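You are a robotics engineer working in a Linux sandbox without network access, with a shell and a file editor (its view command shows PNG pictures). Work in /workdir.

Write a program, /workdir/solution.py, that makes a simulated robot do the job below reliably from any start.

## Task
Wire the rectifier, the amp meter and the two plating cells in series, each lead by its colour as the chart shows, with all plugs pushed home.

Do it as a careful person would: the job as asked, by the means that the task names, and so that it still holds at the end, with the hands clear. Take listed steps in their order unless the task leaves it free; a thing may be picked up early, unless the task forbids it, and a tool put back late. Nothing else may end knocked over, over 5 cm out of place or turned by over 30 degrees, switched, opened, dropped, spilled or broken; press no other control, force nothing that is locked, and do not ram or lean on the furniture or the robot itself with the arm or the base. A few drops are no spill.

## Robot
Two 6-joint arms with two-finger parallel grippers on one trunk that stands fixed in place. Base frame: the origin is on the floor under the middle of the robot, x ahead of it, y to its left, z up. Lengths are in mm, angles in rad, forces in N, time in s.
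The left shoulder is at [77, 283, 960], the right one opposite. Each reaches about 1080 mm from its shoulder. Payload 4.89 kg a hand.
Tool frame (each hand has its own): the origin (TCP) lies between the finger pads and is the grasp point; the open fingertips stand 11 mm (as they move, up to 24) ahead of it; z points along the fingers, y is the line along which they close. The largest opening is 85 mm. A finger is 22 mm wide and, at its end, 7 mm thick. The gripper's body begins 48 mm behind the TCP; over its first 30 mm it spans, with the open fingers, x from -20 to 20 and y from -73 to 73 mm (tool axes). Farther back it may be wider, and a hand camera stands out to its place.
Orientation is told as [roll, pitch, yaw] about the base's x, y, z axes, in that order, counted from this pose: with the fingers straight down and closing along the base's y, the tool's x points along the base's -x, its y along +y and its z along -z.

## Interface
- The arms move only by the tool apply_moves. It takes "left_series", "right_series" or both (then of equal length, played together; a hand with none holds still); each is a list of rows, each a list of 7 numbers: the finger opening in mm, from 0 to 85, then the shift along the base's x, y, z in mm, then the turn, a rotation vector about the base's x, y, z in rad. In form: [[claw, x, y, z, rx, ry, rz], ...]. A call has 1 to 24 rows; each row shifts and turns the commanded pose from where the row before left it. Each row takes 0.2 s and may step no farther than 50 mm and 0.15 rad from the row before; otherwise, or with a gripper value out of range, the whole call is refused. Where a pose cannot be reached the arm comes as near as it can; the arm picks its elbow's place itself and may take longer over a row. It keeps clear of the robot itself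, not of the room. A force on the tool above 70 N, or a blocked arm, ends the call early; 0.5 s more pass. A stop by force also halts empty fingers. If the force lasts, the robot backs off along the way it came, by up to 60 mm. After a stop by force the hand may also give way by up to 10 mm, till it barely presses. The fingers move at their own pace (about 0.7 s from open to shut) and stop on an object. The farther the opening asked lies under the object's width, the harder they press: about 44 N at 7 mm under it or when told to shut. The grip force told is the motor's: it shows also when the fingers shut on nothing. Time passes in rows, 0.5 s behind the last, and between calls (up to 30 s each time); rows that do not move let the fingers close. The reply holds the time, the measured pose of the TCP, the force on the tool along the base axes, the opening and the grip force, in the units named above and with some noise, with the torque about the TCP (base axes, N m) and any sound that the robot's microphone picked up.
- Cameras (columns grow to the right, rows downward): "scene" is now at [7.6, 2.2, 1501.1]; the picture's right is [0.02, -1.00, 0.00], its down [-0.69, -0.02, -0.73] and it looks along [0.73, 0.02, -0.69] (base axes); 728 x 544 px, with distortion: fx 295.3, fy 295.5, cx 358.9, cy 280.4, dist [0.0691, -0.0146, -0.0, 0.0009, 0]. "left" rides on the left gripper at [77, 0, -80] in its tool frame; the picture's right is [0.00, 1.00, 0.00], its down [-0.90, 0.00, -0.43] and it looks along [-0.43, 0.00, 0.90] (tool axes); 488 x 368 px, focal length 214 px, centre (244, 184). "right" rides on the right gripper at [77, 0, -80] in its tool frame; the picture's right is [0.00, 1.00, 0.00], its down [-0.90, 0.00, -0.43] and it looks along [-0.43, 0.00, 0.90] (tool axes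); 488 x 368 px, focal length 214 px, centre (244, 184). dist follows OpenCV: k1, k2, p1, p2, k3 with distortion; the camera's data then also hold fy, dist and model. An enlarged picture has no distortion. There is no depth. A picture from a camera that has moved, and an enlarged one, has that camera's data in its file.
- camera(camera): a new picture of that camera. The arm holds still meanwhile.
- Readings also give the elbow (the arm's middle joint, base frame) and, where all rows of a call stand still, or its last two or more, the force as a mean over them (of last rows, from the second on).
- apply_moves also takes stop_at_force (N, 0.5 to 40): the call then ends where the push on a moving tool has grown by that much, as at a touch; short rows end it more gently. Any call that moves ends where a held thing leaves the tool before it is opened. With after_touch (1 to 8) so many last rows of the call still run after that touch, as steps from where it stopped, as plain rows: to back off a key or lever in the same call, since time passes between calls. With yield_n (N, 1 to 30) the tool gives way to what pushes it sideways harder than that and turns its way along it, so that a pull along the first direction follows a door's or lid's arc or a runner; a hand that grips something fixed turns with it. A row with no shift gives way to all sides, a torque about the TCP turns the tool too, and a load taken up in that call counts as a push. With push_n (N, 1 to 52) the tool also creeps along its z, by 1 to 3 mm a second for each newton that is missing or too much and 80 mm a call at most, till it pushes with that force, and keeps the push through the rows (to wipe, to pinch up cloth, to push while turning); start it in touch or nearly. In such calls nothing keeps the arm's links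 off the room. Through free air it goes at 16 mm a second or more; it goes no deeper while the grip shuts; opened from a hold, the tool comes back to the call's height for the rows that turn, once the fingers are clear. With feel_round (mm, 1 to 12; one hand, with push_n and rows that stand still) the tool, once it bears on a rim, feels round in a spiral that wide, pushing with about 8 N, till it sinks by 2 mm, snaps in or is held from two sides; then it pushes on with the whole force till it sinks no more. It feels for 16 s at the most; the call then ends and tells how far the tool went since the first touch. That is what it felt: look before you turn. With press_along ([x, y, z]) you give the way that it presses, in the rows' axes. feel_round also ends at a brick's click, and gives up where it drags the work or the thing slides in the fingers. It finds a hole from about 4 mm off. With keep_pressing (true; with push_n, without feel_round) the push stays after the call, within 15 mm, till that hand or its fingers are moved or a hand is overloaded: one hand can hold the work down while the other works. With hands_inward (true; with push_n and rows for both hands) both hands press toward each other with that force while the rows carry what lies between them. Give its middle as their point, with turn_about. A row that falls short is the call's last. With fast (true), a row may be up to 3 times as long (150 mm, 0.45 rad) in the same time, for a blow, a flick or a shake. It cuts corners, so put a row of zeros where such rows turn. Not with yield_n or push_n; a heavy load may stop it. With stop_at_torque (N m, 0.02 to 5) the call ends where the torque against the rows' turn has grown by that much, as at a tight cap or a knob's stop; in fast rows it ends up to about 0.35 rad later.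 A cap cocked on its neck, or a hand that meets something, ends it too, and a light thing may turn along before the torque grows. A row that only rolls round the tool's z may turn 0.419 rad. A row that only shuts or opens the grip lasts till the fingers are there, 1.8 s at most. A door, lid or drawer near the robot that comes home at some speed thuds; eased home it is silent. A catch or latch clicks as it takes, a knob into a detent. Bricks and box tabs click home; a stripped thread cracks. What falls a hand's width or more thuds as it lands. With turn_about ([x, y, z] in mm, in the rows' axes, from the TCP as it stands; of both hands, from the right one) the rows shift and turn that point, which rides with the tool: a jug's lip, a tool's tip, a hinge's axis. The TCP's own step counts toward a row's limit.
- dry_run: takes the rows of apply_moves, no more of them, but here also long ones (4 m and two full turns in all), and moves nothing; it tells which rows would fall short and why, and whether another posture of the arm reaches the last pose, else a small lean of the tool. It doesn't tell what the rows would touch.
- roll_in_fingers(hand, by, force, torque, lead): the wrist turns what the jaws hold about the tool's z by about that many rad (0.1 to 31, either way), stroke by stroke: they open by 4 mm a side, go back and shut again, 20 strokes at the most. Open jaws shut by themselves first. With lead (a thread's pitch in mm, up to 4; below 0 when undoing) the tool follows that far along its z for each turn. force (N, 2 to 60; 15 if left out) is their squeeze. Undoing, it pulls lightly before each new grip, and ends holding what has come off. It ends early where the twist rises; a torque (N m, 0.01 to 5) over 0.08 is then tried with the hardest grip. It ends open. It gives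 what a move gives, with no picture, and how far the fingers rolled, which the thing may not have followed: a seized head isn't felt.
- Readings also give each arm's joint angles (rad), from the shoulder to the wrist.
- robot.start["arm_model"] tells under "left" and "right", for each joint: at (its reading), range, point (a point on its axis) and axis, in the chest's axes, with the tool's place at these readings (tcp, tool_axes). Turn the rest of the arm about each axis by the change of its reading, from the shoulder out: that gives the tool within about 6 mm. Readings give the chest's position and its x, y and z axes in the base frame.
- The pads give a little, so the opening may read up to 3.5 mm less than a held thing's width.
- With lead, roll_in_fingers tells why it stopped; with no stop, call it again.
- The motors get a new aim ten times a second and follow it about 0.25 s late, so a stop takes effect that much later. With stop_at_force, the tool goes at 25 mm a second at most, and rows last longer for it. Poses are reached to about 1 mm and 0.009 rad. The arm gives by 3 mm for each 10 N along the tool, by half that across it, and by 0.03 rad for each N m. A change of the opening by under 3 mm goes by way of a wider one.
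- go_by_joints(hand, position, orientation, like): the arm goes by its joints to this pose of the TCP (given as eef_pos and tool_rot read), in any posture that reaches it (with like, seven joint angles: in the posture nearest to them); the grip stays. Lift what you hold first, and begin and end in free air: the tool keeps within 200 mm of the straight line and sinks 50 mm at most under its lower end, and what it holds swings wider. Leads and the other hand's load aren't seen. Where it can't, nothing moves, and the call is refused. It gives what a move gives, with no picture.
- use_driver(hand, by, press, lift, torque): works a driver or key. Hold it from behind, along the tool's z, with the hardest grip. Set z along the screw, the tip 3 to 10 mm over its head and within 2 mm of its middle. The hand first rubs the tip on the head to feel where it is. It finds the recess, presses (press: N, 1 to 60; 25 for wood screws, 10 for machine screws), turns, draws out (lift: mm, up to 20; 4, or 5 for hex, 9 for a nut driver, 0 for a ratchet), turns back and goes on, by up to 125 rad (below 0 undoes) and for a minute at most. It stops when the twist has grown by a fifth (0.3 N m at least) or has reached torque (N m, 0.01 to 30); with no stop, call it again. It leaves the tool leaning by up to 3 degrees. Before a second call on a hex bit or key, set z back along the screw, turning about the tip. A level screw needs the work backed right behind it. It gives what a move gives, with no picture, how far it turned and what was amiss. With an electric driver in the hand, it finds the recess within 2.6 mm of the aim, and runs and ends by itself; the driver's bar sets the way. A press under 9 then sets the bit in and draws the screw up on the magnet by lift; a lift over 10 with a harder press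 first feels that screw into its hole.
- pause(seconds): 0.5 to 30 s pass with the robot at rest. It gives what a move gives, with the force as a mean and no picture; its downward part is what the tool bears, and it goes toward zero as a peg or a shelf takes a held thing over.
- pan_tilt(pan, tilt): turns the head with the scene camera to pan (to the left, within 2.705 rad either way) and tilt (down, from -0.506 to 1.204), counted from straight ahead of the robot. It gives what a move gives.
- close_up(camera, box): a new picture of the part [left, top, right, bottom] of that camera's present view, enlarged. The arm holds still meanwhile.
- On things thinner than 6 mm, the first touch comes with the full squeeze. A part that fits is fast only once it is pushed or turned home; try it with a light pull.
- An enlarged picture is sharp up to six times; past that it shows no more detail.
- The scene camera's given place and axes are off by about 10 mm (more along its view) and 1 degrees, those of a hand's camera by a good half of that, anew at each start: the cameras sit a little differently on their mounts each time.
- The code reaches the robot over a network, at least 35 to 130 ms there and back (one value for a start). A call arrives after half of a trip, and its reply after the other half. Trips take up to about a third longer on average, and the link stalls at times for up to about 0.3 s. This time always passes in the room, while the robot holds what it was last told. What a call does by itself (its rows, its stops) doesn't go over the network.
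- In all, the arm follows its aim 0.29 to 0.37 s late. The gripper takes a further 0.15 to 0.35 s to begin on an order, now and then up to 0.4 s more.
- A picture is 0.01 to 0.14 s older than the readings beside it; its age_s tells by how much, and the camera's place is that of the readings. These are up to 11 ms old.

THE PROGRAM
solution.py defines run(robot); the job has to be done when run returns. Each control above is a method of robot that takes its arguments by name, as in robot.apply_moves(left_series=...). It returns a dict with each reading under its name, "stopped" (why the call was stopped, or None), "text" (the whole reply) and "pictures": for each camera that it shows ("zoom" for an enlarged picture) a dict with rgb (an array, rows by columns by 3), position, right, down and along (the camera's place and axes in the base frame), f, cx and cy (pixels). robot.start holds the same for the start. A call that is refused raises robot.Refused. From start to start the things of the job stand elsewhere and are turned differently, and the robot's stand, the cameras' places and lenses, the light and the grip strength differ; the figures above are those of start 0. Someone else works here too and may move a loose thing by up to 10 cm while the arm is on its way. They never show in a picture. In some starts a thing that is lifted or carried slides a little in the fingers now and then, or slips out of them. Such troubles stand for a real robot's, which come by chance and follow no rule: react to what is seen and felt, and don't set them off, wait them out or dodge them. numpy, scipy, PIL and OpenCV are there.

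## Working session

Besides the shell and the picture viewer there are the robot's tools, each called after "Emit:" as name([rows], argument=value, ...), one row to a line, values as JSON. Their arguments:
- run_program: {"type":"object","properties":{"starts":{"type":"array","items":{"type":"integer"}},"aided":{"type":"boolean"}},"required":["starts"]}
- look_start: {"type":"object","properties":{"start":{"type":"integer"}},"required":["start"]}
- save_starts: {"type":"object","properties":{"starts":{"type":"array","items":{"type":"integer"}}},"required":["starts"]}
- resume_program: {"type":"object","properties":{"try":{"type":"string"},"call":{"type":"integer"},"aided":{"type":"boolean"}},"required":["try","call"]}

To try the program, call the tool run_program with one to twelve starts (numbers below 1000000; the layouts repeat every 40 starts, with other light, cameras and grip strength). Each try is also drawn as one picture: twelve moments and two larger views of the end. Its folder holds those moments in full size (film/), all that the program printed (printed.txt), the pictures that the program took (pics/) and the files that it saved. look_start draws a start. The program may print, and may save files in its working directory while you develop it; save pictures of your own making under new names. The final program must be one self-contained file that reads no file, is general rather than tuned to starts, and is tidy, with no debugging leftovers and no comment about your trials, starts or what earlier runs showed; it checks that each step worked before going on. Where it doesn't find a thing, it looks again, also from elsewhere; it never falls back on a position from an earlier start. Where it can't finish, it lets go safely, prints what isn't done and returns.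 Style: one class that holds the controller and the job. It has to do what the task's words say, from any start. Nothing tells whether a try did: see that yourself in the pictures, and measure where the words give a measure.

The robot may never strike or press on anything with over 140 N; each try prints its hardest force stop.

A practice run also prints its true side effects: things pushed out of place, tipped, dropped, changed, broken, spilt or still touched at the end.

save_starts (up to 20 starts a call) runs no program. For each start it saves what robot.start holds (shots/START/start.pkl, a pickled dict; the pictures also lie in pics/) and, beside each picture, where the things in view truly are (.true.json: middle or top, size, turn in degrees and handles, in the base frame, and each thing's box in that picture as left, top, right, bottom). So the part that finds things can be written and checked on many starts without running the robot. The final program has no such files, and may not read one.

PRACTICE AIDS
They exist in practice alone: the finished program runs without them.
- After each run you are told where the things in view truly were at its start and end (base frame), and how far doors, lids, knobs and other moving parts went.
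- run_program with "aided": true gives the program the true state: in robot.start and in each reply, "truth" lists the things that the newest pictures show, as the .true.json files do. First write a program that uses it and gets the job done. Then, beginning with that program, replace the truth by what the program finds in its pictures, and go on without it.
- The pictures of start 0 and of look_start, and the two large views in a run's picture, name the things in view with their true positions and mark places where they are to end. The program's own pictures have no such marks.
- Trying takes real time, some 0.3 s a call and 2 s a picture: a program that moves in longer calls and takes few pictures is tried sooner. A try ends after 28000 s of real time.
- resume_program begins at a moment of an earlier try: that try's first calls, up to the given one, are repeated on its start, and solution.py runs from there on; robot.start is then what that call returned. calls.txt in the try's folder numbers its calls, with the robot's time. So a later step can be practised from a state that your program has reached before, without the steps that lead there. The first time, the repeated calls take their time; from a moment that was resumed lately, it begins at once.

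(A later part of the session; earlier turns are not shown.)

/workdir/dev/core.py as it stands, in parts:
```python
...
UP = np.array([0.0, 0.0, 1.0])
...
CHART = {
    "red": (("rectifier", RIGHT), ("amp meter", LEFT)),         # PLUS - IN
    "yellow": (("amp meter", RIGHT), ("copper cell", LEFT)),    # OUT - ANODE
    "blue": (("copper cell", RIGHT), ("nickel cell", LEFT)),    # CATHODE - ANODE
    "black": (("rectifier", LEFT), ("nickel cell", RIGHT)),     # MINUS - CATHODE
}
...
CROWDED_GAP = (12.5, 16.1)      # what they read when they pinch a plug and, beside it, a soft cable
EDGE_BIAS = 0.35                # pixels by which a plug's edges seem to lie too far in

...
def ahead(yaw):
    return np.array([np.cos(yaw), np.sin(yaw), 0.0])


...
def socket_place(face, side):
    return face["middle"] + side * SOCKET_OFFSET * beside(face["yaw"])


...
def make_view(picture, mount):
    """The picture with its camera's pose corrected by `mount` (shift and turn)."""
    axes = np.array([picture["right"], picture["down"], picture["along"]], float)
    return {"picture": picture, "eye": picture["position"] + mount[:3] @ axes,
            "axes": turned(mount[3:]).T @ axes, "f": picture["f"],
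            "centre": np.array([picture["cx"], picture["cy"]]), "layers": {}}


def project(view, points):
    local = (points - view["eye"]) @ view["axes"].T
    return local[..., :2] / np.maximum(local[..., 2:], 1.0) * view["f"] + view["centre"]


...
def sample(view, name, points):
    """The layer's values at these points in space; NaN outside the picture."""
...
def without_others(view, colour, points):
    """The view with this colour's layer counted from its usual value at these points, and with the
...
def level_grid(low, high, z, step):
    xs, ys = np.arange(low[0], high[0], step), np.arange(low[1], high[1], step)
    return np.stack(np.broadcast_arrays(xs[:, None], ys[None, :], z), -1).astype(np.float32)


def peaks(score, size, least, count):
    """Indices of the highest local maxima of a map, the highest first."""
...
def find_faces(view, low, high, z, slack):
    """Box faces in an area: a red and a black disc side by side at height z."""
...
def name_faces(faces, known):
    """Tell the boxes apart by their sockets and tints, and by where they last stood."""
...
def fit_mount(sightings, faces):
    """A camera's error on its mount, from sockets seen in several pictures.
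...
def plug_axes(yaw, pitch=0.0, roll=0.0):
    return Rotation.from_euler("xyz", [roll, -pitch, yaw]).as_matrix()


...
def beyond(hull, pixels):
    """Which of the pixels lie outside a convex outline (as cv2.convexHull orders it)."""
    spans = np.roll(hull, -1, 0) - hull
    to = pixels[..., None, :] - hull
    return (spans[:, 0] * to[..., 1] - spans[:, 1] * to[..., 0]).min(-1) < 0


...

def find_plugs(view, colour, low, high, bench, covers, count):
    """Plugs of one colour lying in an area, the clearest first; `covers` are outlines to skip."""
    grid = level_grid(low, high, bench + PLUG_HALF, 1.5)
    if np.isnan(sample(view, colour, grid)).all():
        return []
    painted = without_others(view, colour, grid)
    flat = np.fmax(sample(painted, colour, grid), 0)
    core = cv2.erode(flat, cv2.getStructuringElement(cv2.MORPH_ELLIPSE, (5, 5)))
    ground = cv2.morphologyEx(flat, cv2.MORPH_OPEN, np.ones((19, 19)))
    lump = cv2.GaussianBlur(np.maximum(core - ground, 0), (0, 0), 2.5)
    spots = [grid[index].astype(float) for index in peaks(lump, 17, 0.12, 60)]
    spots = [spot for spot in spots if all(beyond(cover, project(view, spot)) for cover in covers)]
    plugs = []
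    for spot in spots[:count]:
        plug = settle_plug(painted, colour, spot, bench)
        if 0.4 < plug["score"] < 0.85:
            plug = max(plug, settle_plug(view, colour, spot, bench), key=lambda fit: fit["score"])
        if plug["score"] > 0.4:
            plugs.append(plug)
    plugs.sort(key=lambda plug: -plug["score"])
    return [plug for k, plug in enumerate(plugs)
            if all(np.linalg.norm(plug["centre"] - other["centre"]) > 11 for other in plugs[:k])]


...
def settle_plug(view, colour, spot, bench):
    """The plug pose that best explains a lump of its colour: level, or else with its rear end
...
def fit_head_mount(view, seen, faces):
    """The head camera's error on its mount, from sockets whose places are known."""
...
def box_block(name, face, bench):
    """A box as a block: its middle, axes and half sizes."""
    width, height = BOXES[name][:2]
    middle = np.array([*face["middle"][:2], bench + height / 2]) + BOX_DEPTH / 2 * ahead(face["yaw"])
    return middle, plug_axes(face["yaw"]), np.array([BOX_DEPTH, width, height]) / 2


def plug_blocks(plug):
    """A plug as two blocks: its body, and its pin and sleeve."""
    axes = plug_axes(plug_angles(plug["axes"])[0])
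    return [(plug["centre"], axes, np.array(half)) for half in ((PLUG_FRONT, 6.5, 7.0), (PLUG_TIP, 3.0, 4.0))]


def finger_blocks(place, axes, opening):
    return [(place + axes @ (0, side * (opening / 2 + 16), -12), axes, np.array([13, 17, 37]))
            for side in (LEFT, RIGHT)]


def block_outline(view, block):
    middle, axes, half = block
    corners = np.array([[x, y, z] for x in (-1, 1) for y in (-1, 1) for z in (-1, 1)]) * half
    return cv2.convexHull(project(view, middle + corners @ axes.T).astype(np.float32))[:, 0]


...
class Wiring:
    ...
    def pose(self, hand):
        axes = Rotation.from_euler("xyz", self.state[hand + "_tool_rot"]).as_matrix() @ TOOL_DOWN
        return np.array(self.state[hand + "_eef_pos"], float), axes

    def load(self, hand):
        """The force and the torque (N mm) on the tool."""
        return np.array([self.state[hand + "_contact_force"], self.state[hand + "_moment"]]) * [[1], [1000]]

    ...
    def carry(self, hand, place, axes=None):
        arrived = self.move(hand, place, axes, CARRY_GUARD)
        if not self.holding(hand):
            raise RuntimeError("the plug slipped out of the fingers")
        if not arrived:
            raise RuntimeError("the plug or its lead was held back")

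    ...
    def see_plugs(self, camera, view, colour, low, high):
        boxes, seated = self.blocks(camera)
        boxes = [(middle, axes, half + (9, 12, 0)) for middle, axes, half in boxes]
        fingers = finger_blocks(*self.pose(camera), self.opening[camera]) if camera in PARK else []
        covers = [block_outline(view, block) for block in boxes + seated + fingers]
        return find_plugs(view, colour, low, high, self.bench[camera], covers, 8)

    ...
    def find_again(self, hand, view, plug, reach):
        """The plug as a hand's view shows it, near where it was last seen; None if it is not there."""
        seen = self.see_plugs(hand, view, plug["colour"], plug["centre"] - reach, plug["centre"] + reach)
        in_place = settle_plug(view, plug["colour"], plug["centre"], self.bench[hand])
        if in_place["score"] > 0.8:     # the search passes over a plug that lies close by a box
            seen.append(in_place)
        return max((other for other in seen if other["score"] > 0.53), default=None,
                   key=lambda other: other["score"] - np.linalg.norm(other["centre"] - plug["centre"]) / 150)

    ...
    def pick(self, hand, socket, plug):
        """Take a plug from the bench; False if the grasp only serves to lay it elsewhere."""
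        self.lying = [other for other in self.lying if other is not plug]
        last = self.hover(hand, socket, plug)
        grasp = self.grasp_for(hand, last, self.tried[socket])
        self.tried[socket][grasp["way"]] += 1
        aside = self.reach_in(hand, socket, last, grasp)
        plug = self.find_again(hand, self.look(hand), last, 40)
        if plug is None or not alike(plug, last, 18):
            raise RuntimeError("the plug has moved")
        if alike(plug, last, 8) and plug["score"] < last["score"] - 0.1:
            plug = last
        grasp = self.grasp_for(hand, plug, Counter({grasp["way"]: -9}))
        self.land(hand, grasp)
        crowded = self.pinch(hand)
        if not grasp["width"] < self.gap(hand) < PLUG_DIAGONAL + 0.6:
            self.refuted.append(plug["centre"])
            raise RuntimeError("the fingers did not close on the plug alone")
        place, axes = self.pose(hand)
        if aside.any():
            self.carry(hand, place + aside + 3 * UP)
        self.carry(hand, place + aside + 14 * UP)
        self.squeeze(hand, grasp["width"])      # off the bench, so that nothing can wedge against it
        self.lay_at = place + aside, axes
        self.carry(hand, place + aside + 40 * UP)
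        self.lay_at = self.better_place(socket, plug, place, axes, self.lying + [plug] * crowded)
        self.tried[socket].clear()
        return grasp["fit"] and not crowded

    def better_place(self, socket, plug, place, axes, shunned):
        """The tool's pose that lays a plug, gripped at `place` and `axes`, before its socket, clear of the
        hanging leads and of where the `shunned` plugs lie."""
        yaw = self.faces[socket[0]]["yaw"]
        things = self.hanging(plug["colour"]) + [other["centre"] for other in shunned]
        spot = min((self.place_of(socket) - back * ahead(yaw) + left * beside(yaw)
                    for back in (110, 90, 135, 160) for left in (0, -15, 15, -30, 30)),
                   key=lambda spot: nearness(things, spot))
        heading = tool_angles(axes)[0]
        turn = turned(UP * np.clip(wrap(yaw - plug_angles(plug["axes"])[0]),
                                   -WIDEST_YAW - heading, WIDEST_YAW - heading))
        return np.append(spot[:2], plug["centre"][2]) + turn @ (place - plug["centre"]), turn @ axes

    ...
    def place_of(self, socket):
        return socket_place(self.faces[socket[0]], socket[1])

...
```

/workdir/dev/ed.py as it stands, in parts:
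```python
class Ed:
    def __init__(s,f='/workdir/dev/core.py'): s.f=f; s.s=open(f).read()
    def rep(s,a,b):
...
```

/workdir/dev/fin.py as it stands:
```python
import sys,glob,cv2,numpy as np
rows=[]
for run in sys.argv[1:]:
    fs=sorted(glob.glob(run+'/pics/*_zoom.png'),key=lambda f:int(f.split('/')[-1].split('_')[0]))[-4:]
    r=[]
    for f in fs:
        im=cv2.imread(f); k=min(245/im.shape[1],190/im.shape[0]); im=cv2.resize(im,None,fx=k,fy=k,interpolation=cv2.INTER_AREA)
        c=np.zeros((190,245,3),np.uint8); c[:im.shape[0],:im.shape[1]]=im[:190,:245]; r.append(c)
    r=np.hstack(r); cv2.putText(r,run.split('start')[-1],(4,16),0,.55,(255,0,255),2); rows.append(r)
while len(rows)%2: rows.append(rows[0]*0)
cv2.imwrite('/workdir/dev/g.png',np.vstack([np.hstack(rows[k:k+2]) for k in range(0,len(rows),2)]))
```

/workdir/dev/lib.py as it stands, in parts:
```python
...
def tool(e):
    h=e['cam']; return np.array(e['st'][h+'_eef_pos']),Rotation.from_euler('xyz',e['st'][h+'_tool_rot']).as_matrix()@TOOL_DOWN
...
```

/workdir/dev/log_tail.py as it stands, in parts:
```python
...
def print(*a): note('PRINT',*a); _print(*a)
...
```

```bash
cd /workdir && sed -n 272,292p runs/048_start3018/calls.txt | tr '\n' ';'; cat > solution.py <<'E'
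def run(robot):
    s=robot.start
    print({k:s[k] for k in ('stopped','left_eef_pos','left_tool_rot','left_contact_force','left_finger_gap')})
    robot.camera(camera='left')
E
```

```text
272 465.4 s camera;273 467.0 s apply_moves;274 468.5 s apply_moves;275 469.8 s apply_moves;276 471.0 s apply_moves;277 472.3 s apply_moves;278 473.7 s apply_moves;279 475.0 s apply_moves;280 476.9 s apply_moves;281 480.2 s apply_moves;282 482.2 s apply_moves;283 483.2 s apply_moves;284 484.7 s apply_moves;285 485.8 s apply_moves;286 487.1 s apply_moves;287 488.2 s apply_moves;288 490.5 s apply_moves;289 497.8 s apply_moves;290 498.9 s apply_moves;291 500.6 s apply_moves;292 500.6 s camera;
```

Emit:
resume_program(try="048_start3018", call=282)

```text
start 3018: the program ran to its end; ended at 482 s after 1 calls; force stops 0; side effects: cells black lead a is still touched; picture: runs/050_start3018/film.png
truly, at the start (base frame, mm): red lead middle [687.0, 193.0, 745.0]; red plug middle [786.0, 216.0, 746.0], turned -105.0 degrees; red plug middle [761.0, 124.0, 746.0], turned -105.0 degrees; yellow lead middle [696.0, -68.0, 744.0]; yellow plug middle [744.0, 22.0, 746.0], turned -55.0 degrees; yellow plug middle [797.0, -57.0, 746.0], turned -57.0 degrees; blue lead middle [654.0, -191.0, 744.0]; blue plug middle [755.0, -185.0, 746.0], turned -114.0 degrees; blue plug middle [716.0, -272.0, 746.0], turned -113.0 degrees; black lead middle [717.0, 62.0, 743.0]; black plug middle [905.0, 338.0, 746.0], turned -98.0 degrees; black plug middle [817.0, -256.0, 746.0], turned -99.0 degrees
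truly, at the end (base frame, mm): red lead middle [782.0, 132.0, 773.0]; red plug middle [865.0, 190.0, 785.0], turned -92.0 degrees; red plug middle [873.0, 77.0, 785.0], turned -90.0 degrees; yellow lead middle [784.0, -34.0, 765.0]; yellow plug middle [873.0, 13.0, 785.0], turned -90.0 degrees; yellow plug middle [866.0, -78.0, 785.0], turned -89.0 degrees; blue lead middle [666.0, -182.0, 744.0]; blue plug middle [767.0, -188.0, 746.0], turned -122.0 degrees; blue plug middle [717.0, -271.0, 746.0], turned -120.0 degrees; black lead middle [750.0, 68.0, 758.0]; black plug middle [895.0, 317.0, 847.0], turned -111.0 degrees; black plug middle [817.0, -256.0, 746.0], turned -99.0 degrees; rectifier middle [928.0, 220.0, 799.0], turned -91.0 degrees; amp meter middle [936.0, 45.0, 794.0], turned -90.0 degrees; press disc middle [1040.0, 645.0, 744.0], turned -90.0 degrees; copper cell middle [930.0, -109.0, 801.0], turned -89.0 degrees
{'stopped': "stopped in row 1 (left hand): the force on the tool changed by as much as was asked; the commanded pose now lies on the row's line, as far along as the tool got", 'left_eef_pos': [877.6, 322.7, 869.5], 'left_tool_rot': [0.005, -0.351, -0.367], 'left_contact_force': [0.9, 0.5, 0.4], 'left_finger_gap': 11.9}
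```

```bash
cd /workdir && cp dev/core_v8.py solution.py && python - <<'E'
p='dev/core.py'; s=open(p).read()
def rep(a,b):
    global s
    assert s.count(a)==1,(s.count(a),a); s=s.replace(a,b)
rep('''def find_plugs(view, colour, low, high, bench, covers, count):
    """Plugs of one colour lying in an area, the clearest first; `covers` are outlines to skip."""
''','''def find_plugs(view, colour, low, high, bench, covers, shades):
    """Plugs of one colour lying in an area, the clearest first.  `covers` are outlines to skip;
    within the outlines of `shades` only a very clear plug counts."""
''')
rep('''    spots = [spot for spot in spots if all(beyond(cover, project(view, spot)) for cover in covers)]
    plugs = []
    for spot in spots[:count]:
        plug = settle_plug(painted, colour, spot, bench)
        if 0.4 < plug["score"] < 0.85:
            plug = max(plug, settle_plug(view, colour, spot, bench), key=lambda fit: fit["score"])
        if plug["score"] > 0.4:
            plugs.append(plug)
''','''    lit, shaded, plugs = [], [], []
    for spot in spots:
        pixel = project(view, spot)
        if all(beyond(cover, pixel) for cover in covers):
            (lit if all(beyond(shade, pixel) for shade in shades) else shaded).append(spot)
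    for some, least in ((lit[:8], 0.4), (shaded[:3], SHADED_SCORE)):
        for spot in some:
            plug = settle_plug(painted, colour, spot, bench)
            if 0.4 < plug["score"] < 0.85:
                plug = max(plug, settle_plug(view, colour, spot, bench), key=lambda fit: fit["score"])
            if plug["score"] > least:
                plugs.append(plug)
''')
rep('''        boxes = [(middle, axes, half + (9, 12, 0)) for middle, axes, half in boxes]
        fingers =''','''        shades = [block_outline(view, (middle, axes, half + (9, 12, 0))) for middle, axes, half in boxes]
        fingers =''')
rep("self.bench[camera], covers, 8)","self.bench[camera], covers, shades)")
rep('''EDGE_BIAS = 0.35 ''','''SHADED_SCORE = 0.75             # how well a plug has to fit in the shadow round a box
EDGE_BIAS = 0.35 ''')
rep('''        self.carry(hand, place + aside + 40 * UP)
''','''        self.carry(hand, place + aside + 40 * UP)
        self.clear_corner(hand, socket)
''')
rep('''    def better_place(self''','''    def clear_corner(self, hand, socket):
        """Draw a plug that was picked up beside a box straight back, till it can pass before the face."""
        here, along = self.pose(hand)[0], ahead(self.faces[socket[0]]["yaw"])
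        before = (self.place_of(socket) - here) @ along
        if before < 30:
            self.carry(hand, here + (before - 60) * along)

    def better_place(self''')
open(p,'w').write(s)
E
cat > dev/e_shade.py <<'E'
from lib import *
import core as M,time,os
from multiprocessing import Pool
cv2.setNumThreads(1)
M.SHADED_SCORE=0.4
def one(run):
    try: log=load(run)
    except Exception as x: return []
    out=[]
    for i,e in enumerate(log):
        if e['tag'] not in('survey','hover','see_closer','search') or 'faces' not in e or 'gaps' not in e: continue
        if i>75: break
        if e['tag']=='survey' and i%3: continue
        v=M.make_view(e['pic'],e['mount']); b=e['bench'][e['cam']]
        boxes=[M.box_block(k,f,b) for k,f in e['faces'].items()]
        cov=[M.block_outline(v,bl) for bl in boxes]
        sh=[M.block_outline(v,(m,a,h+(9,12,0))) for m,a,h in boxes]
        for s,g in e['gaps'].items():
            f=e['faces'][s[0]]; cov+=[M.block_outline(v,bl) for bl in M.plug_blocks(dict(centre=socket_place(f,s[1])-15.3*ahead(f['yaw']),axes=plug_axes(f['yaw'])))]
        if e['cam']!='scene': cov+=[M.block_outline(v,bl) for bl in M.finger_blocks(*tool(e),e['st'][e['cam']+'_finger_gap'])]
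        m=np.array([f['middle'][:2] for f in e['faces'].values()])
        for col in CHART:
            if all(s in e['gaps'] for s in CHART[col]) or (e['tag'] in('hover','see_closer') and col!=e['colour']): continue
            if e['tag'] in('hover','see_closer'): p=tool(e)[0]; lo,hi=p-70,p+70
            elif e['tag']=='search': p=tool(e)[0]; lo,hi=p-170,p+170
            else: lo,hi=m.min(0)-(330,220),m.max(0)+(60,220)
            grid=level_grid(lo,hi,b+6,1.5)
            if np.isnan(sample(v,col,grid)).all(): continue
            painted=without_others(v,col,grid); flat=np.fmax(sample(painted,col,grid),0)
            c=cv2.erode(flat,cv2.getStructuringElement(cv2.MORPH_ELLIPSE,(5,5))); g=cv2.morphologyEx(flat,cv2.MORPH_OPEN,np.ones((19,19)))
            lump=cv2.GaussianBlur(np.maximum(c-g,0),(0,0),2.5)
            spots=[grid[k].astype(float) for k in peaks(lump,17,0.12,60)]
            spots=[s for s in spots if all(beyond(c,project(v,s)) for c in cov) and not all(beyond(c,project(v,s)) for c in sh)]
            best=None
            for s in spots[:3]:
                q=settle_plug(painted,col,s,b)
                if .4<q['score']<.85: q=max(q,settle_plug(v,col,s,b),key=lambda f:f['score'])
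                if best is None or q['score']>best['score']: best=q
            out.append((best['score'] if best else 0,len(spots),e['tag'],col,run,i,best['centre'] if best else None,best['axes'] if best else None))
    return out
runs=sorted(sum((glob.glob(a) for a in sys.argv[1:]),[]))
out=sorted(sum(Pool(os.cpu_count()).map(one,runs,1),[]),key=lambda x:-x[0]); pickle.dump(out,open('/workdir/dev/shade.pkl','wb'))
print(len(out),'with spots',sum(o[1]>0 for o in out),'over3',sum(o[1]>3 for o in out))
for o in out[:30]: print(round(o[0],2),*o[1:7])
E
nproc; cd dev && time python e_shade.py '../runs/04[56]_*' '../runs/027_*' '../runs/024_*'
```

```text
2
1061 with spots 111 over3 54
0.9 1 see_closer blue ../runs/045_start1029 22 [ 675.24 -110.51  744.74]
0.71 9 survey black ../runs/046_start2007 51 [966.1  -94.65 746.5 ]
0.7 6 survey black ../runs/024_start166 48 [ 798.65 -240.55  747.98]
0.69 6 survey black ../runs/046_start2036 48 [ 857.37 -158.67  747.8 ]
0.69 10 survey black ../runs/027_start206 57 [ 801.72 -242.46  747.97]
0.69 2 survey black ../runs/045_start1019 48 [ 866.33 -156.42  746.15]
0.68 7 survey black ../runs/046_start2007 42 [957.97 -93.48 746.48]
0.68 8 survey black ../runs/024_start166 27 [764.37 -32.65 754.6 ]
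0.68 4 search black ../runs/046_start2007 71 [907.4  -94.27 746.84]
0.68 10 survey black ../runs/027_start206 36 [757.38 -34.69 755.27]
0.67 4 survey black ../runs/046_start2038 27 [ 920.54 -258.86  746.46]
0.66 3 survey black ../runs/045_start1006 48 [ 800.65 -241.74  747.99]
0.66 5 search black ../runs/046_start2007 70 [895.81 -87.89 746.85]
0.65 4 survey black ../runs/046_start2038 48 [ 920.15 -258.99  746.3 ]
0.65 2 survey black ../runs/024_start175 48 [ 810.64 -336.34  751.39]
0.65 9 survey black ../runs/045_start1033 48 [ 867.51 -204.71  746.2 ]
0.65 6 survey black ../runs/027_start212 27 [ 868.06 -224.01  747.34]
0.64 4 survey black ../runs/046_start2003 48 [ 839.59 -459.33  747.32]
0.63 2 survey black ../runs/046_start2019 27 [ 823.21 -151.5   746.24]
0.63 4 survey black ../runs/045_start1034 48 [ 894.65 -507.34  747.19]
0.63 6 survey black ../runs/027_start203 27 [ 840.41 -457.82  746.6 ]
0.63 7 survey black ../runs/027_start212 48 [ 870.92 -223.91  748.24]
0.62 6 survey black ../runs/027_start218 27 [ 861.78 -158.03  746.58]
0.62 5 survey black ../runs/046_start2001 48 [962.15 -85.73 746.64]
0.62 2 survey black ../runs/046_start2006 66 [ 753.19 -310.68  747.64]
0.61 3 survey black ../runs/027_start201 27 [909.63 -85.49 746.19]
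0.61 1 hover black ../runs/024_start175 42 [ 817.78 -367.06  747.74]
0.61 7 survey black ../runs/024_start124 27 [856.31 -31.3  746.7 ]
0.6 3 survey black ../runs/046_start2003 27 [ 838.88 -458.26  747.82]
0.6 4 survey black ../runs/045_start1034 27 [ 896.45 -508.32  746.83]
real	1m8.375s
user	2m10.116s
sys	0m1.921s
```

```bash
cd /workdir/dev && cat > t2.py <<'E'
from lib import *
import core as M, json
R='../runs/048_start3018/pics/'
def pic(n):
    d=json.load(open(R+n+'.json')); d={k:np.array(v) if isinstance(v,list) else v for k,v in d.items()}; d['rgb']=cv2.imread(R+n+'.png')[...,::-1].copy(); return d
z6=np.zeros(6); lo,hi=np.array([620,-520]),np.array([1080,520])
faces=name_faces(find_faces(make_view(pic('008_zoom'),z6),lo,hi,785.5,5),{})
mounts={};bench={}
for hand,names,ps in (('left',['rectifier','amp meter'],'010 013 015 018 021'),('right',['copper cell','nickel cell'],'027 031 033 036 039')):
    S=[]
    for p in ps.split():
        v=make_view(pic(p+'_'+hand),z6); m=np.mean([faces[n]['middle'] for n in names],0)
        seen=name_faces(find_faces(v,m[:2]-(170,300),m[:2]+(170,300),785.5,8),faces)
        S+=[(v['picture'],n,f['pixels']) for n,f in seen.items() if n in names]
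    mounts[hand],f,mis=fit_mount(S,faces); faces.update(f); bench[hand]=f[names[0]]['middle'][2]-45.5; print(mis.max(),bench)
bench['scene']=(bench['left']+bench['right'])/2
v=make_view(pic('043_zoom'),z6); mounts['scene']=fit_head_mount(v,name_faces(find_faces(v,lo,hi,bench['scene']+45.5,5),faces),faces)
v=make_view(pic('558_left'),mounts['left']); faces.update(name_faces(find_faces(v,lo,hi,bench['left']+45.5,2.5),faces))
M.SHADED_SCORE=.4
for n in '339_zoom 340_zoom 398_zoom 539_zoom 555_zoom 556_zoom 626_zoom 712_zoom 558_left 564_left 567_left 579_left 593_left 603_left 635_left 665_left 1164_left 1169_left 1172_left'.split():
    cam='left' if 'left' in n else 'scene'; v=make_view(pic(n),mounts[cam]); b=bench[cam]
    boxes=[box_block(k,f,b) for k,f in faces.items()]
    cov=[block_outline(v,bl) for bl in boxes]; sh=[block_outline(v,(m,a,h+(9,12,0))) for m,a,h in boxes]
    P=M.find_plugs(v,'black',np.array([550,-520]),np.array([950,440]),b,cov,sh) if cam=='scene' else M.find_plugs(v,'black',np.array([600,100]),np.array([940,400]),b,cov,sh)
    print(n,[(p['centre'][:2].round().tolist(),round(p['score'],2)) for p in P[:3]])
E
python t2.py
```

```text
0.24502945152690359 {'left': np.float64(740.5878097793493)}
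0.38430321314774574 {'left': np.float64(740.5878097793493), 'right': np.float64(740.8752883066006)}
339_zoom [([815.0, -256.0], 0.89), ([903.0, 323.0], 0.78), ([727.0, -59.0], 0.67)]
340_zoom [([814.0, -256.0], 0.85), ([903.0, 323.0], 0.81), ([727.0, -60.0], 0.65)]
398_zoom [([815.0, -256.0], 0.88), ([903.0, 323.0], 0.79), ([739.0, -45.0], 0.66)]
539_zoom [([904.0, 324.0], 0.81), ([746.0, -78.0], 0.75), ([740.0, -109.0], 0.55)]
555_zoom [([904.0, 324.0], 0.83), ([745.0, -77.0], 0.76), ([747.0, 5.0], 0.56)]
556_zoom [([903.0, 324.0], 0.82), ([745.0, -76.0], 0.81), ([745.0, 3.0], 0.69)]
626_zoom [([903.0, 324.0], 0.82), ([745.0, -76.0], 0.75), ([745.0, 4.0], 0.58)]
712_zoom [([904.0, 324.0], 0.82), ([745.0, -77.0], 0.76), ([745.0, 4.0], 0.59)]
558_left [([904.0, 324.0], 0.8)]
564_left [([904.0, 324.0], 0.81), ([874.0, 171.0], 0.7), ([888.0, 248.0], 0.46)]
567_left [([886.0, 328.0], 0.42), ([741.0, 147.0], 0.41)]
579_left [([845.0, 353.0], 0.66), ([900.0, 325.0], 0.61), ([885.0, 353.0], 0.5)]
593_left [([904.0, 324.0], 0.88), ([828.0, 115.0], 0.57)]
603_left [([790.0, 126.0], 0.66), ([826.0, 144.0], 0.59), ([743.0, 174.0], 0.56)]
635_left [([904.0, 324.0], 0.84), ([876.0, 172.0], 0.68), ([744.0, 126.0], 0.46)]
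665_left [([904.0, 325.0], 0.88), ([828.0, 117.0], 0.57), ([746.0, 116.0], 0.51)]
1164_left [([904.0, 325.0], 0.9), ([836.0, 105.0], 0.61)]
1169_left [([906.0, 325.0], 0.92)]
1172_left [([906.0, 325.0], 0.91), ([957.0, 347.0], 0.63)]
```

```bash
cd /workdir && python - <<'E'
p='dev/core.py'; s=open(p).read()
a="# the search passes over a plug that lies close by a box"
assert s.count(a)==1
s=s.replace(a,"# the search passes over a plug that a box or a finger nearly hides")
open(p,'w').write(s)
E
cp dev/core.py dev/core_v9.py && cp dev/core.py solution.py && python -c "import solution" && awk 'length>120' solution.py | wc -l && diff dev/core_v8.py solution.py
```

```text
0
43a44
> SHADED_SCORE = 0.75             # how well a plug has to fit in the shadow round a box
449,450c450,452
< def find_plugs(view, colour, low, high, bench, covers, count):
<     """Plugs of one colour lying in an area, the clearest first; `covers` are outlines to skip."""
---
> def find_plugs(view, colour, low, high, bench, covers, shades):
>     """Plugs of one colour lying in an area, the clearest first.  `covers` are outlines to skip;
>     within the outlines of `shades` only a very clear plug counts."""
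460,467c462,473
<     spots = [spot for spot in spots if all(beyond(cover, project(view, spot)) for cover in covers)]
<     plugs = []
<     for spot in spots[:count]:
<         plug = settle_plug(painted, colour, spot, bench)
<         if 0.4 < plug["score"] < 0.85:
<             plug = max(plug, settle_plug(view, colour, spot, bench), key=lambda fit: fit["score"])
<         if plug["score"] > 0.4:
<             plugs.append(plug)
---
>     lit, shaded, plugs = [], [], []
>     for spot in spots:
>         pixel = project(view, spot)
>         if all(beyond(cover, pixel) for cover in covers):
>             (lit if all(beyond(shade, pixel) for shade in shades) else shaded).append(spot)
>     for some, least in ((lit[:8], 0.4), (shaded[:3], SHADED_SCORE)):
>         for spot in some:
>             plug = settle_plug(painted, colour, spot, bench)
>             if 0.4 < plug["score"] < 0.85:
>                 plug = max(plug, settle_plug(view, colour, spot, bench), key=lambda fit: fit["score"])
>             if plug["score"] > least:
>                 plugs.append(plug)
916c922
<         boxes = [(middle, axes, half + (9, 12, 0)) for middle, axes, half in boxes]
---
>         shades = [block_outline(view, (middle, axes, half + (9, 12, 0))) for middle, axes, half in boxes]
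919c925
<         return find_plugs(view, colour, low, high, self.bench[camera], covers, 8)
---
>         return find_plugs(view, colour, low, high, self.bench[camera], covers, shades)
1083c1089
<         if in_place["score"] > 0.8:     # the search passes over a plug that lies close by a box
---
>         if in_place["score"] > 0.8:     # the search passes over a plug that a box or a finger nearly hides
1216a1223
>         self.clear_corner(hand, socket)
1219a1227,1233
> 
>     def clear_corner(self, hand, socket):
>         """Draw a plug that was picked up beside a box straight back, till it can pass before the face."""
>         here, along = self.pose(hand)[0], ahead(self.faces[socket[0]]["yaw"])
>         before = (self.place_of(socket) - here) @ along
>         if before < 30:
>             self.carry(hand, here + (before - 60) * along)
```

Emit:
run_program(starts=[3036,3037,3038,3039,3058,3098,3138,3178,3218,3073,3113,3069])

```text
start 3036: the program ran to its end; ended at 859 s after 508 calls; force stops 0; side effects: none; picture: runs/051_start3036/film.png
truly, at the start (base frame, mm): red lead middle [705.0, 78.0, 743.0]; red plug middle [783.0, 143.0, 746.0], turned -78.0 degrees; red plug middle [802.0, 50.0, 746.0], turned -78.0 degrees; yellow lead middle [622.0, 46.0, 744.0]; yellow plug middle [720.0, 75.0, 746.0], turned -101.0 degrees; yellow plug middle [699.0, -19.0, 746.0], turned -102.0 degrees; blue lead middle [692.0, -114.0, 743.0]; blue plug middle [778.0, -56.0, 746.0], turned -81.0 degrees; blue plug middle [783.0, -150.0, 746.0], turned -83.0 degrees; black lead middle [674.0, -9.0, 742.0]; black plug middle [830.0, 287.0, 746.0], turned -92.0 degrees; black plug middle [813.0, -313.0, 746.0], turned -93.0 degrees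; rectifier middle [935.0, 215.0, 799.0], turned -90.0 degrees; nickel cell middle [910.0, -284.0, 801.0], turned -92.0 degrees
truly, at the end (base frame, mm): red lead middle [781.0, 126.0, 774.0]; red plug middle [873.0, 183.0, 785.0], turned -90.0 degrees; red plug middle [864.0, 69.0, 785.0], turned -87.0 degrees; yellow lead middle [771.0, -44.0, 773.0]; yellow plug middle [868.0, 5.0, 785.0], turned -87.0 degrees; yellow plug middle [851.0, -94.0, 785.0], turned -86.0 degrees; blue lead middle [764.0, -203.0, 773.0]; blue plug middle [854.0, -157.0, 785.0], turned -87.0 degrees; blue plug middle [850.0, -250.0, 785.0], turned -92.0 degrees; black lead middle [700.0, -22.0, 752.0]; black plug middle [873.0, 247.0, 785.0], turned -90.0 degrees; black plug middle [849.0, -314.0, 785.0], turned -92.0 degrees
All plugs are home.

start 3037: the program ran to its end; ended at 819 s after 507 calls; force stops 0; side effects: none; picture: runs/051_start3037/film.png
truly, at the start (base frame, mm): red lead middle [686.0, 174.0, 743.0]; red plug middle [780.0, 214.0, 746.0], turned -95.0 degrees; red plug middle [771.0, 119.0, 746.0], turned -95.0 degrees; yellow lead middle [708.0, -120.0, 743.0]; yellow plug middle [810.0, -117.0, 746.0], turned -117.0 degrees; yellow plug middle [767.0, -203.0, 746.0], turned -117.0 degrees; blue lead middle [663.0, -295.0, 744.0]; blue plug middle [756.0, -255.0, 746.0], turned -94.0 degrees; blue plug middle [748.0, -349.0, 746.0], turned -94.0 degrees; black lead middle [637.0, -18.0, 742.0]; black plug middle [769.0, 289.0, 746.0], turned -87.0 degrees; black plug middle [798.0, -310.0, 746.0], turned -87.0 degrees; copper cell middle [905.0, -224.0, 801.0], turned -90.0 degrees; nickel cell middle [932.0, -390.0, 801.0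], turned -88.0 degrees
truly, at the end (base frame, mm): red lead middle [768.0, 17.0, 773.0]; red plug middle [850.0, 76.0, 785.0], turned -93.0 degrees; red plug middle [860.0, -35.0, 785.0], turned -86.0 degrees; yellow lead middle [769.0, -142.0, 773.0]; yellow plug middle [865.0, -99.0, 785.0], turned -87.0 degrees; yellow plug middle [850.0, -190.0, 785.0], turned -91.0 degrees; blue lead middle [776.0, -312.0, 766.0]; blue plug middle [849.0, -254.0, 785.0], turned -91.0 degrees; blue plug middle [873.0, -357.0, 785.0], turned -90.0 degrees; black lead middle [728.0, -106.0, 753.0]; black plug middle [853.0, 141.0, 785.0], turned -93.0 degrees; black plug middle [873.0, -421.0, 785.0], turned -90.0 degrees
All plugs are home.

start 3038: the program ran to its end; ended at 792 s after 455 calls; force stops 0; side effects: none; picture: runs/051_start3038/film.png
truly, at the start (base frame, mm): red lead middle [643.0, 129.0, 743.0]; red plug middle [741.0, 156.0, 746.0], turned -103.0 degrees; red plug middle [720.0, 63.0, 746.0], turned -103.0 degrees; yellow lead middle [556.0, -35.0, 743.0]; yellow plug middle [652.0, 4.0, 746.0], turned -92.0 degrees; yellow plug middle [640.0, -90.0, 746.0], turned -97.0 degrees; blue lead middle [612.0, -138.0, 743.0]; blue plug middle [714.0, -104.0, 746.0], turned -105.0 degrees; blue plug middle [688.0, -196.0, 746.0], turned -105.0 degrees; black lead middle [562.0, -68.0, 736.0]; black plug middle [650.0, 252.0, 746.0], turned -78.0 degrees; black plug middle [762.0, -337.0, 746.0], turned -79.0 degrees
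truly, at the end (base frame, mm): red lead middle [721.0, 71.0, 773.0]; red plug middle [816.0, 125.0, 785.0], turned -86.0 degrees; red plug middle [800.0, 16.0, 785.0], turned -85.0 degrees; yellow lead middle [728.0, -94.0, 764.0]; yellow plug middle [805.0, -47.0, 785.0], turned -86.0 degrees; yellow plug middle [823.0, -131.0, 785.0], turned -91.0 degrees; blue lead middle [732.0, -243.0, 772.0]; blue plug middle [823.0, -195.0, 785.0], turned -90.0 degrees; blue plug middle [818.0, -282.0, 785.0], turned -100.0 degrees; black lead middle [675.0, -94.0, 753.0]; black plug middle [811.0, 189.0, 785.0], turned -86.0 degrees; black plug middle [806.0, -345.0, 785.0], turned -100.0 degrees; nickel cell middle [873.0, -324.0, 801.0], turned -100.0 degrees
All plugs are home.

start 3039: the program ran to its end; ended at 804 s after 473 calls; force stops 0; side effects: none; picture: runs/051_start3039/film.png
truly, at the start (base frame, mm): red lead middle [646.0, 88.0, 743.0]; red plug middle [734.0, 138.0, 746.0], turned -88.0 degrees; red plug middle [737.0, 43.0, 746.0], turned -88.0 degrees; yellow lead middle [576.0, -81.0, 743.0]; yellow plug middle [627.0, 7.0, 746.0], turned -59.0 degrees; yellow plug middle [677.0, -75.0, 746.0], turned -59.0 degrees; blue lead middle [591.0, -302.0, 743.0]; blue plug middle [654.0, -223.0, 746.0], turned -67.0 degrees; blue plug middle [692.0, -311.0, 746.0], turned -67.0 degrees; black lead middle [666.0, -3.0, 743.0]; black plug middle [689.0, 293.0, 746.0], turned -82.0 degrees; black plug middle [774.0, -301.0, 746.0], turned -82.0 degrees; nickel cell middle [873.0, -325.0, 801.0], turned -92.0 degrees; copper cell middle [867.0, -160.0, 801.0], turned -90.0 degrees
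truly, at the end (base frame, mm): red lead middle [726.0, 67.0, 773.0]; red plug middle [805.0, 119.0, 785.0], turned -88.0 degrees; red plug middle [823.0, 27.0, 785.0], turned -90.0 degrees; yellow lead middle [728.0, -80.0, 773.0]; yellow plug middle [823.0, -37.0, 785.0], turned -90.0 degrees; yellow plug middle [811.0, -129.0, 785.0], turned -89.0 degrees; blue lead middle [725.0, -241.0, 773.0]; blue plug middle [811.0, -192.0, 785.0], turned -90.0 degrees; blue plug middle [815.0, -291.0, 785.0], turned -92.0 degrees; black lead middle [717.0, -64.0, 752.0]; black plug middle [802.0, 183.0, 785.0], turned -88.0 degrees; black plug middle [813.0, -355.0, 785.0], turned -93.0 degrees; nickel cell middle [876.0, -325.0, 801.0], turned -92.0 degrees
All plugs are home.

start 3058: the program ran to its end; ended at 859 s after 493 calls; force stops 0; side effects: none; picture: runs/051_start3058/film.png
truly, at the start (base frame, mm): red lead middle [687.0, 193.0, 745.0]; red plug middle [786.0, 216.0, 746.0], turned -105.0 degrees; red plug middle [761.0, 124.0, 746.0], turned -105.0 degrees; yellow lead middle [696.0, -68.0, 744.0]; yellow plug middle [744.0, 22.0, 746.0], turned -55.0 degrees; yellow plug middle [797.0, -57.0, 746.0], turned -57.0 degrees; blue lead middle [654.0, -191.0, 744.0]; blue plug middle [755.0, -185.0, 746.0], turned -114.0 degrees; blue plug middle [716.0, -272.0, 746.0], turned -113.0 degrees; black lead middle [717.0, 62.0, 743.0]; black plug middle [905.0, 338.0, 746.0], turned -98.0 degrees; black plug middle [817.0, -256.0, 746.0], turned -99.0 degrees; nickel cell middle [928.0, -282.0, 801.0], turned -89.0 degrees; copper cell middle [918.0, -110.0, 801.0], turned -84.0 degrees; rectifier middle [929.0, 220.0, 799.0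], turned -92.0 degrees
truly, at the end (base frame, mm): red lead middle [782.0, 133.0, 774.0]; red plug middle [866.0, 191.0, 785.0], turned -92.0 degrees; red plug middle [873.0, 77.0, 785.0], turned -90.0 degrees; yellow lead middle [781.0, -38.0, 764.0]; yellow plug middle [873.0, 13.0, 785.0], turned -90.0 degrees; yellow plug middle [860.0, -82.0, 785.0], turned -85.0 degrees; blue lead middle [780.0, -196.0, 770.0]; blue plug middle [865.0, -146.0, 785.0], turned -85.0 degrees; blue plug middle [869.0, -251.0, 785.0], turned -89.0 degrees; black lead middle [739.0, 12.0, 753.0]; black plug middle [868.0, 255.0, 785.0], turned -93.0 degrees; black plug middle [870.0, -315.0, 785.0], turned -89.0 degrees
All plugs are home.

start 3098: the program ran to its end; ended at 890 s after 494 calls; force stops 0; side effects: none; picture: runs/051_start3098/film.png
truly, at the start (base frame, mm): red lead middle [687.0, 193.0, 745.0]; red plug middle [786.0, 216.0, 746.0], turned -105.0 degrees; red plug middle [761.0, 124.0, 746.0], turned -105.0 degrees; yellow lead middle [696.0, -68.0, 744.0]; yellow plug middle [744.0, 22.0, 746.0], turned -55.0 degrees; yellow plug middle [797.0, -57.0, 746.0], turned -57.0 degrees; blue lead middle [654.0, -191.0, 744.0]; blue plug middle [755.0, -185.0, 746.0], turned -114.0 degrees; blue plug middle [716.0, -271.0, 746.0], turned -113.0 degrees; black lead middle [717.0, 62.0, 743.0]; black plug middle [905.0, 338.0, 746.0], turned -98.0 degrees; black plug middle [817.0, -256.0, 746.0], turned -99.0 degrees
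truly, at the end (base frame, mm): red lead middle [782.0, 132.0, 773.0]; red plug middle [866.0, 191.0, 785.0], turned -92.0 degrees; red plug middle [873.0, 77.0, 785.0], turned -90.0 degrees; yellow lead middle [781.0, -39.0, 765.0]; yellow plug middle [873.0, 13.0, 785.0], turned -90.0 degrees; yellow plug middle [859.0, -82.0, 785.0], turned -85.0 degrees; blue lead middle [779.0, -196.0, 770.0]; blue plug middle [864.0, -146.0, 785.0], turned -85.0 degrees; blue plug middle [868.0, -251.0, 785.0], turned -89.0 degrees; black lead middle [738.0, 15.0, 754.0]; black plug middle [868.0, 255.0, 785.0], turned -92.0 degrees; black plug middle [869.0, -315.0, 785.0], turned -89.0 degrees
All plugs are home.

start 3138: the program ran to its end; ended at 932 s after 569 calls; force stops 0; side effects: none; picture: runs/051_start3138/film.png
truly, at the start (base frame, mm): red lead middle [687.0, 193.0, 745.0]; red plug middle [786.0, 216.0, 746.0], turned -105.0 degrees; red plug middle [761.0, 124.0, 746.0], turned -105.0 degrees; yellow lead middle [696.0, -68.0, 744.0]; yellow plug middle [744.0, 22.0, 746.0], turned -55.0 degrees; yellow plug middle [797.0, -57.0, 746.0], turned -57.0 degrees; blue lead middle [654.0, -191.0, 744.0]; blue plug middle [755.0, -185.0, 746.0], turned -114.0 degrees; blue plug middle [716.0, -272.0, 746.0], turned -113.0 degrees; black lead middle [717.0, 62.0, 743.0]; black plug middle [905.0, 338.0, 746.0], turned -98.0 degrees; black plug middle [817.0, -256.0, 746.0], turned -99.0 degrees; nickel cell middle [928.0, -282.0, 801.0], turned -89.0 degrees; copper cell middle [918.0, -110.0, 801.0], turned -84.0 degrees
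truly, at the end (base frame, mm): red lead middle [782.0, 132.0, 774.0]; red plug middle [866.0, 190.0, 785.0], turned -92.0 degrees; red plug middle [873.0, 77.0, 785.0], turned -90.0 degrees; yellow lead middle [782.0, -42.0, 764.0]; yellow plug middle [873.0, 13.0, 785.0], turned -90.0 degrees; yellow plug middle [860.0, -86.0, 785.0], turned -82.0 degrees; blue lead middle [781.0, -200.0, 771.0]; blue plug middle [868.0, -149.0, 785.0], turned -82.0 degrees; blue plug middle [869.0, -251.0, 785.0], turned -89.0 degrees; black lead middle [739.0, 14.0, 753.0]; black plug middle [868.0, 254.0, 785.0], turned -92.0 degrees; black plug middle [871.0, -315.0, 785.0], turned -90.0 degrees
All plugs are home.

start 3178: the program ran to its end; ended at 956 s after 577 calls; force stops 0; side effects: none; picture: runs/051_start3178/film.png
truly, at the start (base frame, mm): red lead middle [687.0, 193.0, 745.0]; red plug middle [786.0, 216.0, 746.0], turned -105.0 degrees; red plug middle [761.0, 124.0, 746.0], turned -105.0 degrees; yellow lead middle [696.0, -68.0, 744.0]; yellow plug middle [744.0, 22.0, 746.0], turned -55.0 degrees; yellow plug middle [797.0, -57.0, 746.0], turned -57.0 degrees; blue lead middle [654.0, -191.0, 744.0]; blue plug middle [755.0, -185.0, 746.0], turned -114.0 degrees; blue plug middle [716.0, -271.0, 746.0], turned -113.0 degrees; black lead middle [717.0, 62.0, 743.0]; black plug middle [905.0, 338.0, 746.0], turned -98.0 degrees; black plug middle [817.0, -256.0, 746.0], turned -99.0 degrees; rectifier middle [929.0, 221.0, 799.0], turned -92.0 degrees; amp meter middle [935.0, 45.0, 794.0], turned -90.0 degrees
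truly, at the end (base frame, mm): red lead middle [782.0, 132.0, 774.0]; red plug middle [866.0, 190.0, 785.0], turned -91.0 degrees; red plug middle [873.0, 77.0, 785.0], turned -90.0 degrees; yellow lead middle [788.0, -37.0, 764.0]; yellow plug middle [873.0, 13.0, 785.0], turned -90.0 degrees; yellow plug middle [873.0, -77.0, 785.0], turned -90.0 degrees; blue lead middle [784.0, -189.0, 771.0]; blue plug middle [873.0, -141.0, 785.0], turned -90.0 degrees; blue plug middle [870.0, -247.0, 785.0], turned -92.0 degrees; black lead middle [740.0, 17.0, 753.0]; black plug middle [868.0, 254.0, 785.0], turned -92.0 degrees; black plug middle [868.0, -311.0, 785.0], turned -91.0 degrees
All plugs are home.

start 3218: the program ran to its end; ended at 918 s after 524 calls; force stops 0; side effects: none; picture: runs/051_start3218/film.png
truly, at the start (base frame, mm): red lead middle [687.0, 193.0, 745.0]; red plug middle [786.0, 216.0, 746.0], turned -105.0 degrees; red plug middle [761.0, 124.0, 746.0], turned -105.0 degrees; yellow lead middle [696.0, -68.0, 744.0]; yellow plug middle [744.0, 22.0, 746.0], turned -55.0 degrees; yellow plug middle [797.0, -57.0, 746.0], turned -57.0 degrees; blue lead middle [654.0, -191.0, 744.0]; blue plug middle [755.0, -185.0, 746.0], turned -114.0 degrees; blue plug middle [716.0, -271.0, 746.0], turned -113.0 degrees; black lead middle [717.0, 62.0, 743.0]; black plug middle [905.0, 338.0, 746.0], turned -98.0 degrees; black plug middle [817.0, -256.0, 746.0], turned -99.0 degrees
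truly, at the end (base frame, mm): red lead middle [782.0, 133.0, 773.0]; red plug middle [866.0, 191.0, 785.0], turned -92.0 degrees; red plug middle [873.0, 77.0, 785.0], turned -90.0 degrees; yellow lead middle [787.0, -35.0, 764.0]; yellow plug middle [873.0, 13.0, 785.0], turned -90.0 degrees; yellow plug middle [872.0, -77.0, 785.0], turned -90.0 degrees; blue lead middle [784.0, -189.0, 771.0]; blue plug middle [873.0, -141.0, 785.0], turned -90.0 degrees; blue plug middle [869.0, -250.0, 785.0], turned -90.0 degrees; black lead middle [740.0, 7.0, 753.0]; black plug middle [867.0, 255.0, 785.0], turned -92.0 degrees; black plug middle [870.0, -314.0, 785.0], turned -90.0 degrees
All plugs are home.

start 3073: the program ran to its end; ended at 829 s after 480 calls; force stops 0; side effects: none; picture: runs/051_start3073/film.png
truly, at the start (base frame, mm): red lead middle [608.0, 148.0, 743.0]; red plug middle [672.0, 226.0, 746.0], turned -68.0 degrees; red plug middle [708.0, 138.0, 746.0], turned -68.0 degrees; yellow lead middle [541.0, 27.0, 744.0]; yellow plug middle [644.0, 20.0, 746.0], turned -123.0 degrees; yellow plug middle [591.0, -60.0, 746.0], turned -123.0 degrees; blue lead middle [554.0, -247.0, 744.0]; blue plug middle [610.0, -163.0, 746.0], turned -60.0 degrees; blue plug middle [655.0, -246.0, 746.0], turned -61.0 degrees; black lead middle [529.0, -26.0, 743.0]; black plug middle [642.0, 289.0, 746.0], turned -83.0 degrees; black plug middle [711.0, -306.0, 746.0], turned -83.0 degrees; rectifier middle [816.0, 218.0, 799.0], turned -94.0 degrees; amp meter middle [835.0, 45.0, 794.0], turned -90.0 degrees; copper cell middle [835.0, -113.0, 801.0], turned -90.0 degrees; nickel cell middle [826.0, -278.0, 801.0], turned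 -90.0 degrees
truly, at the end (base frame, mm): red lead middle [676.0, 130.0, 772.0]; red plug middle [752.0, 191.0, 785.0], turned -94.0 degrees; red plug middle [773.0, 77.0, 785.0], turned -90.0 degrees; yellow lead middle [685.0, -34.0, 771.0]; yellow plug middle [773.0, 13.0, 785.0], turned -90.0 degrees; yellow plug middle [773.0, -81.0, 785.0], turned -90.0 degrees; blue lead middle [685.0, -194.0, 770.0]; blue plug middle [773.0, -145.0, 785.0], turned -90.0 degrees; blue plug middle [771.0, -245.0, 785.0], turned -90.0 degrees; black lead middle [672.0, -30.0, 761.0]; black plug middle [757.0, 255.0, 785.0], turned -95.0 degrees; black plug middle [771.0, -309.0, 785.0], turned -90.0 degrees; nickel cell middle [833.0, -277.0, 801.0], turned -90.0 degrees; rectifier middle [816.0, 218.0, 799.0], turned -94.0 degrees
All plugs are home.

start 3113: the program ran to its end; ended at 795 s after 459 calls; force stops 0; side effects: none; picture: runs/051_start3113/film.png
truly, at the start (base frame, mm): red lead middle [608.0, 148.0, 743.0]; red plug middle [672.0, 226.0, 746.0], turned -68.0 degrees; red plug middle [708.0, 138.0, 746.0], turned -68.0 degrees; yellow lead middle [541.0, 27.0, 744.0]; yellow plug middle [644.0, 20.0, 746.0], turned -123.0 degrees; yellow plug middle [591.0, -60.0, 746.0], turned -123.0 degrees; blue lead middle [554.0, -247.0, 744.0]; blue plug middle [610.0, -163.0, 746.0], turned -60.0 degrees; blue plug middle [655.0, -246.0, 746.0], turned -61.0 degrees; black lead middle [529.0, -26.0, 743.0]; black plug middle [642.0, 289.0, 746.0], turned -83.0 degrees; black plug middle [711.0, -306.0, 746.0], turned -83.0 degrees; rectifier middle [816.0, 218.0, 799.0], turned -94.0 degrees; amp meter middle [835.0, 45.0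, 794.0], turned -90.0 degrees; copper cell middle [835.0, -113.0, 801.0], turned -90.0 degrees; nickel cell middle [826.0, -278.0, 801.0], turned -90.0 degrees
truly, at the end (base frame, mm): red lead middle [676.0, 130.0, 772.0]; red plug middle [752.0, 191.0, 785.0], turned -94.0 degrees; red plug middle [773.0, 77.0, 785.0], turned -90.0 degrees; yellow lead middle [685.0, -34.0, 772.0]; yellow plug middle [773.0, 13.0, 785.0], turned -90.0 degrees; yellow plug middle [773.0, -81.0, 785.0], turned -90.0 degrees; blue lead middle [683.0, -192.0, 771.0]; blue plug middle [773.0, -145.0, 785.0], turned -90.0 degrees; blue plug middle [768.0, -244.0, 785.0], turned -91.0 degrees; black lead middle [674.0, -32.0, 762.0]; black plug middle [757.0, 255.0, 785.0], turned -95.0 degrees; black plug middle [767.0, -308.0, 785.0], turned -91.0 degrees; nickel cell middle [830.0, -277.0, 801.0], turned -91.0 degrees; rectifier middle [816.0, 218.0, 799.0], turned -94.0 degrees
All plugs are home.

start 3069: the program ran to its end; ended at 912 s after 510 calls; force stops 0; side effects: none; picture: runs/051_start3069/film.png
truly, at the start (base frame, mm): red lead middle [512.0, 379.0, 743.0]; red plug middle [609.0, 405.0, 746.0], turned -103.0 degrees; red plug middle [590.0, 312.0, 746.0], turned -105.0 degrees; yellow lead middle [520.0, 66.0, 743.0]; yellow plug middle [594.0, 136.0, 746.0], turned -75.0 degrees; yellow plug middle [619.0, 43.0, 746.0], turned -75.0 degrees; blue lead middle [571.0, -37.0, 743.0]; blue plug middle [665.0, 1.0, 746.0], turned -95.0 degrees; blue plug middle [656.0, -93.0, 746.0], turned -95.0 degrees; black lead middle [463.0, 53.0, 743.0]; black plug middle [606.0, 354.0, 746.0], turned -94.0 degrees; black plug middle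 [606.0, -251.0, 746.0], turned -91.0 degrees; rectifier middle [765.0, 312.0, 799.0], turned -83.0 degrees; nickel cell middle [759.0, -167.0, 801.0], turned -86.0 degrees; copper cell middle [785.0, -13.0, 801.0], turned -90.0 degrees; amp meter middle [781.0, 151.0, 794.0], turned -90.0 degrees
truly, at the end (base frame, mm): red lead middle [628.0, 219.0, 769.0]; red plug middle [707.0, 273.0, 785.0], turned -84.0 degrees; red plug middle [723.0, 182.0, 785.0], turned -90.0 degrees; yellow lead middle [635.0, 69.0, 773.0]; yellow plug middle [723.0, 118.0, 785.0], turned -90.0 degrees; yellow plug middle [723.0, 19.0, 785.0], turned -91.0 degrees; blue lead middle [624.0, -84.0, 774.0]; blue plug middle [723.0, -45.0, 785.0], turned -90.0 degrees; blue plug middle [701.0, -135.0, 785.0], turned -89.0 degrees; black lead middle [525.0, 57.0, 752.0]; black plug middle [700.0, 337.0, 785.0], turned -83.0 degrees; black plug middle [702.0, -199.0, 785.0], turned -89.0 degrees; rectifier middle [765.0, 312.0, 799.0], turned -83.0 degrees; nickel cell middle [764.0, -166.0, 801.0], turned -89.0 degrees
blue lead at the copper cell: the plug slipped out of the fingers
yellow lead at the copper cell: the plug slipped out of the fingers
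All plugs are home.
```

```bash
cd /workdir && python dev/fin.py runs/051_start*; cp dev/g.png dev/g2.png
```

```text
(no output)
```

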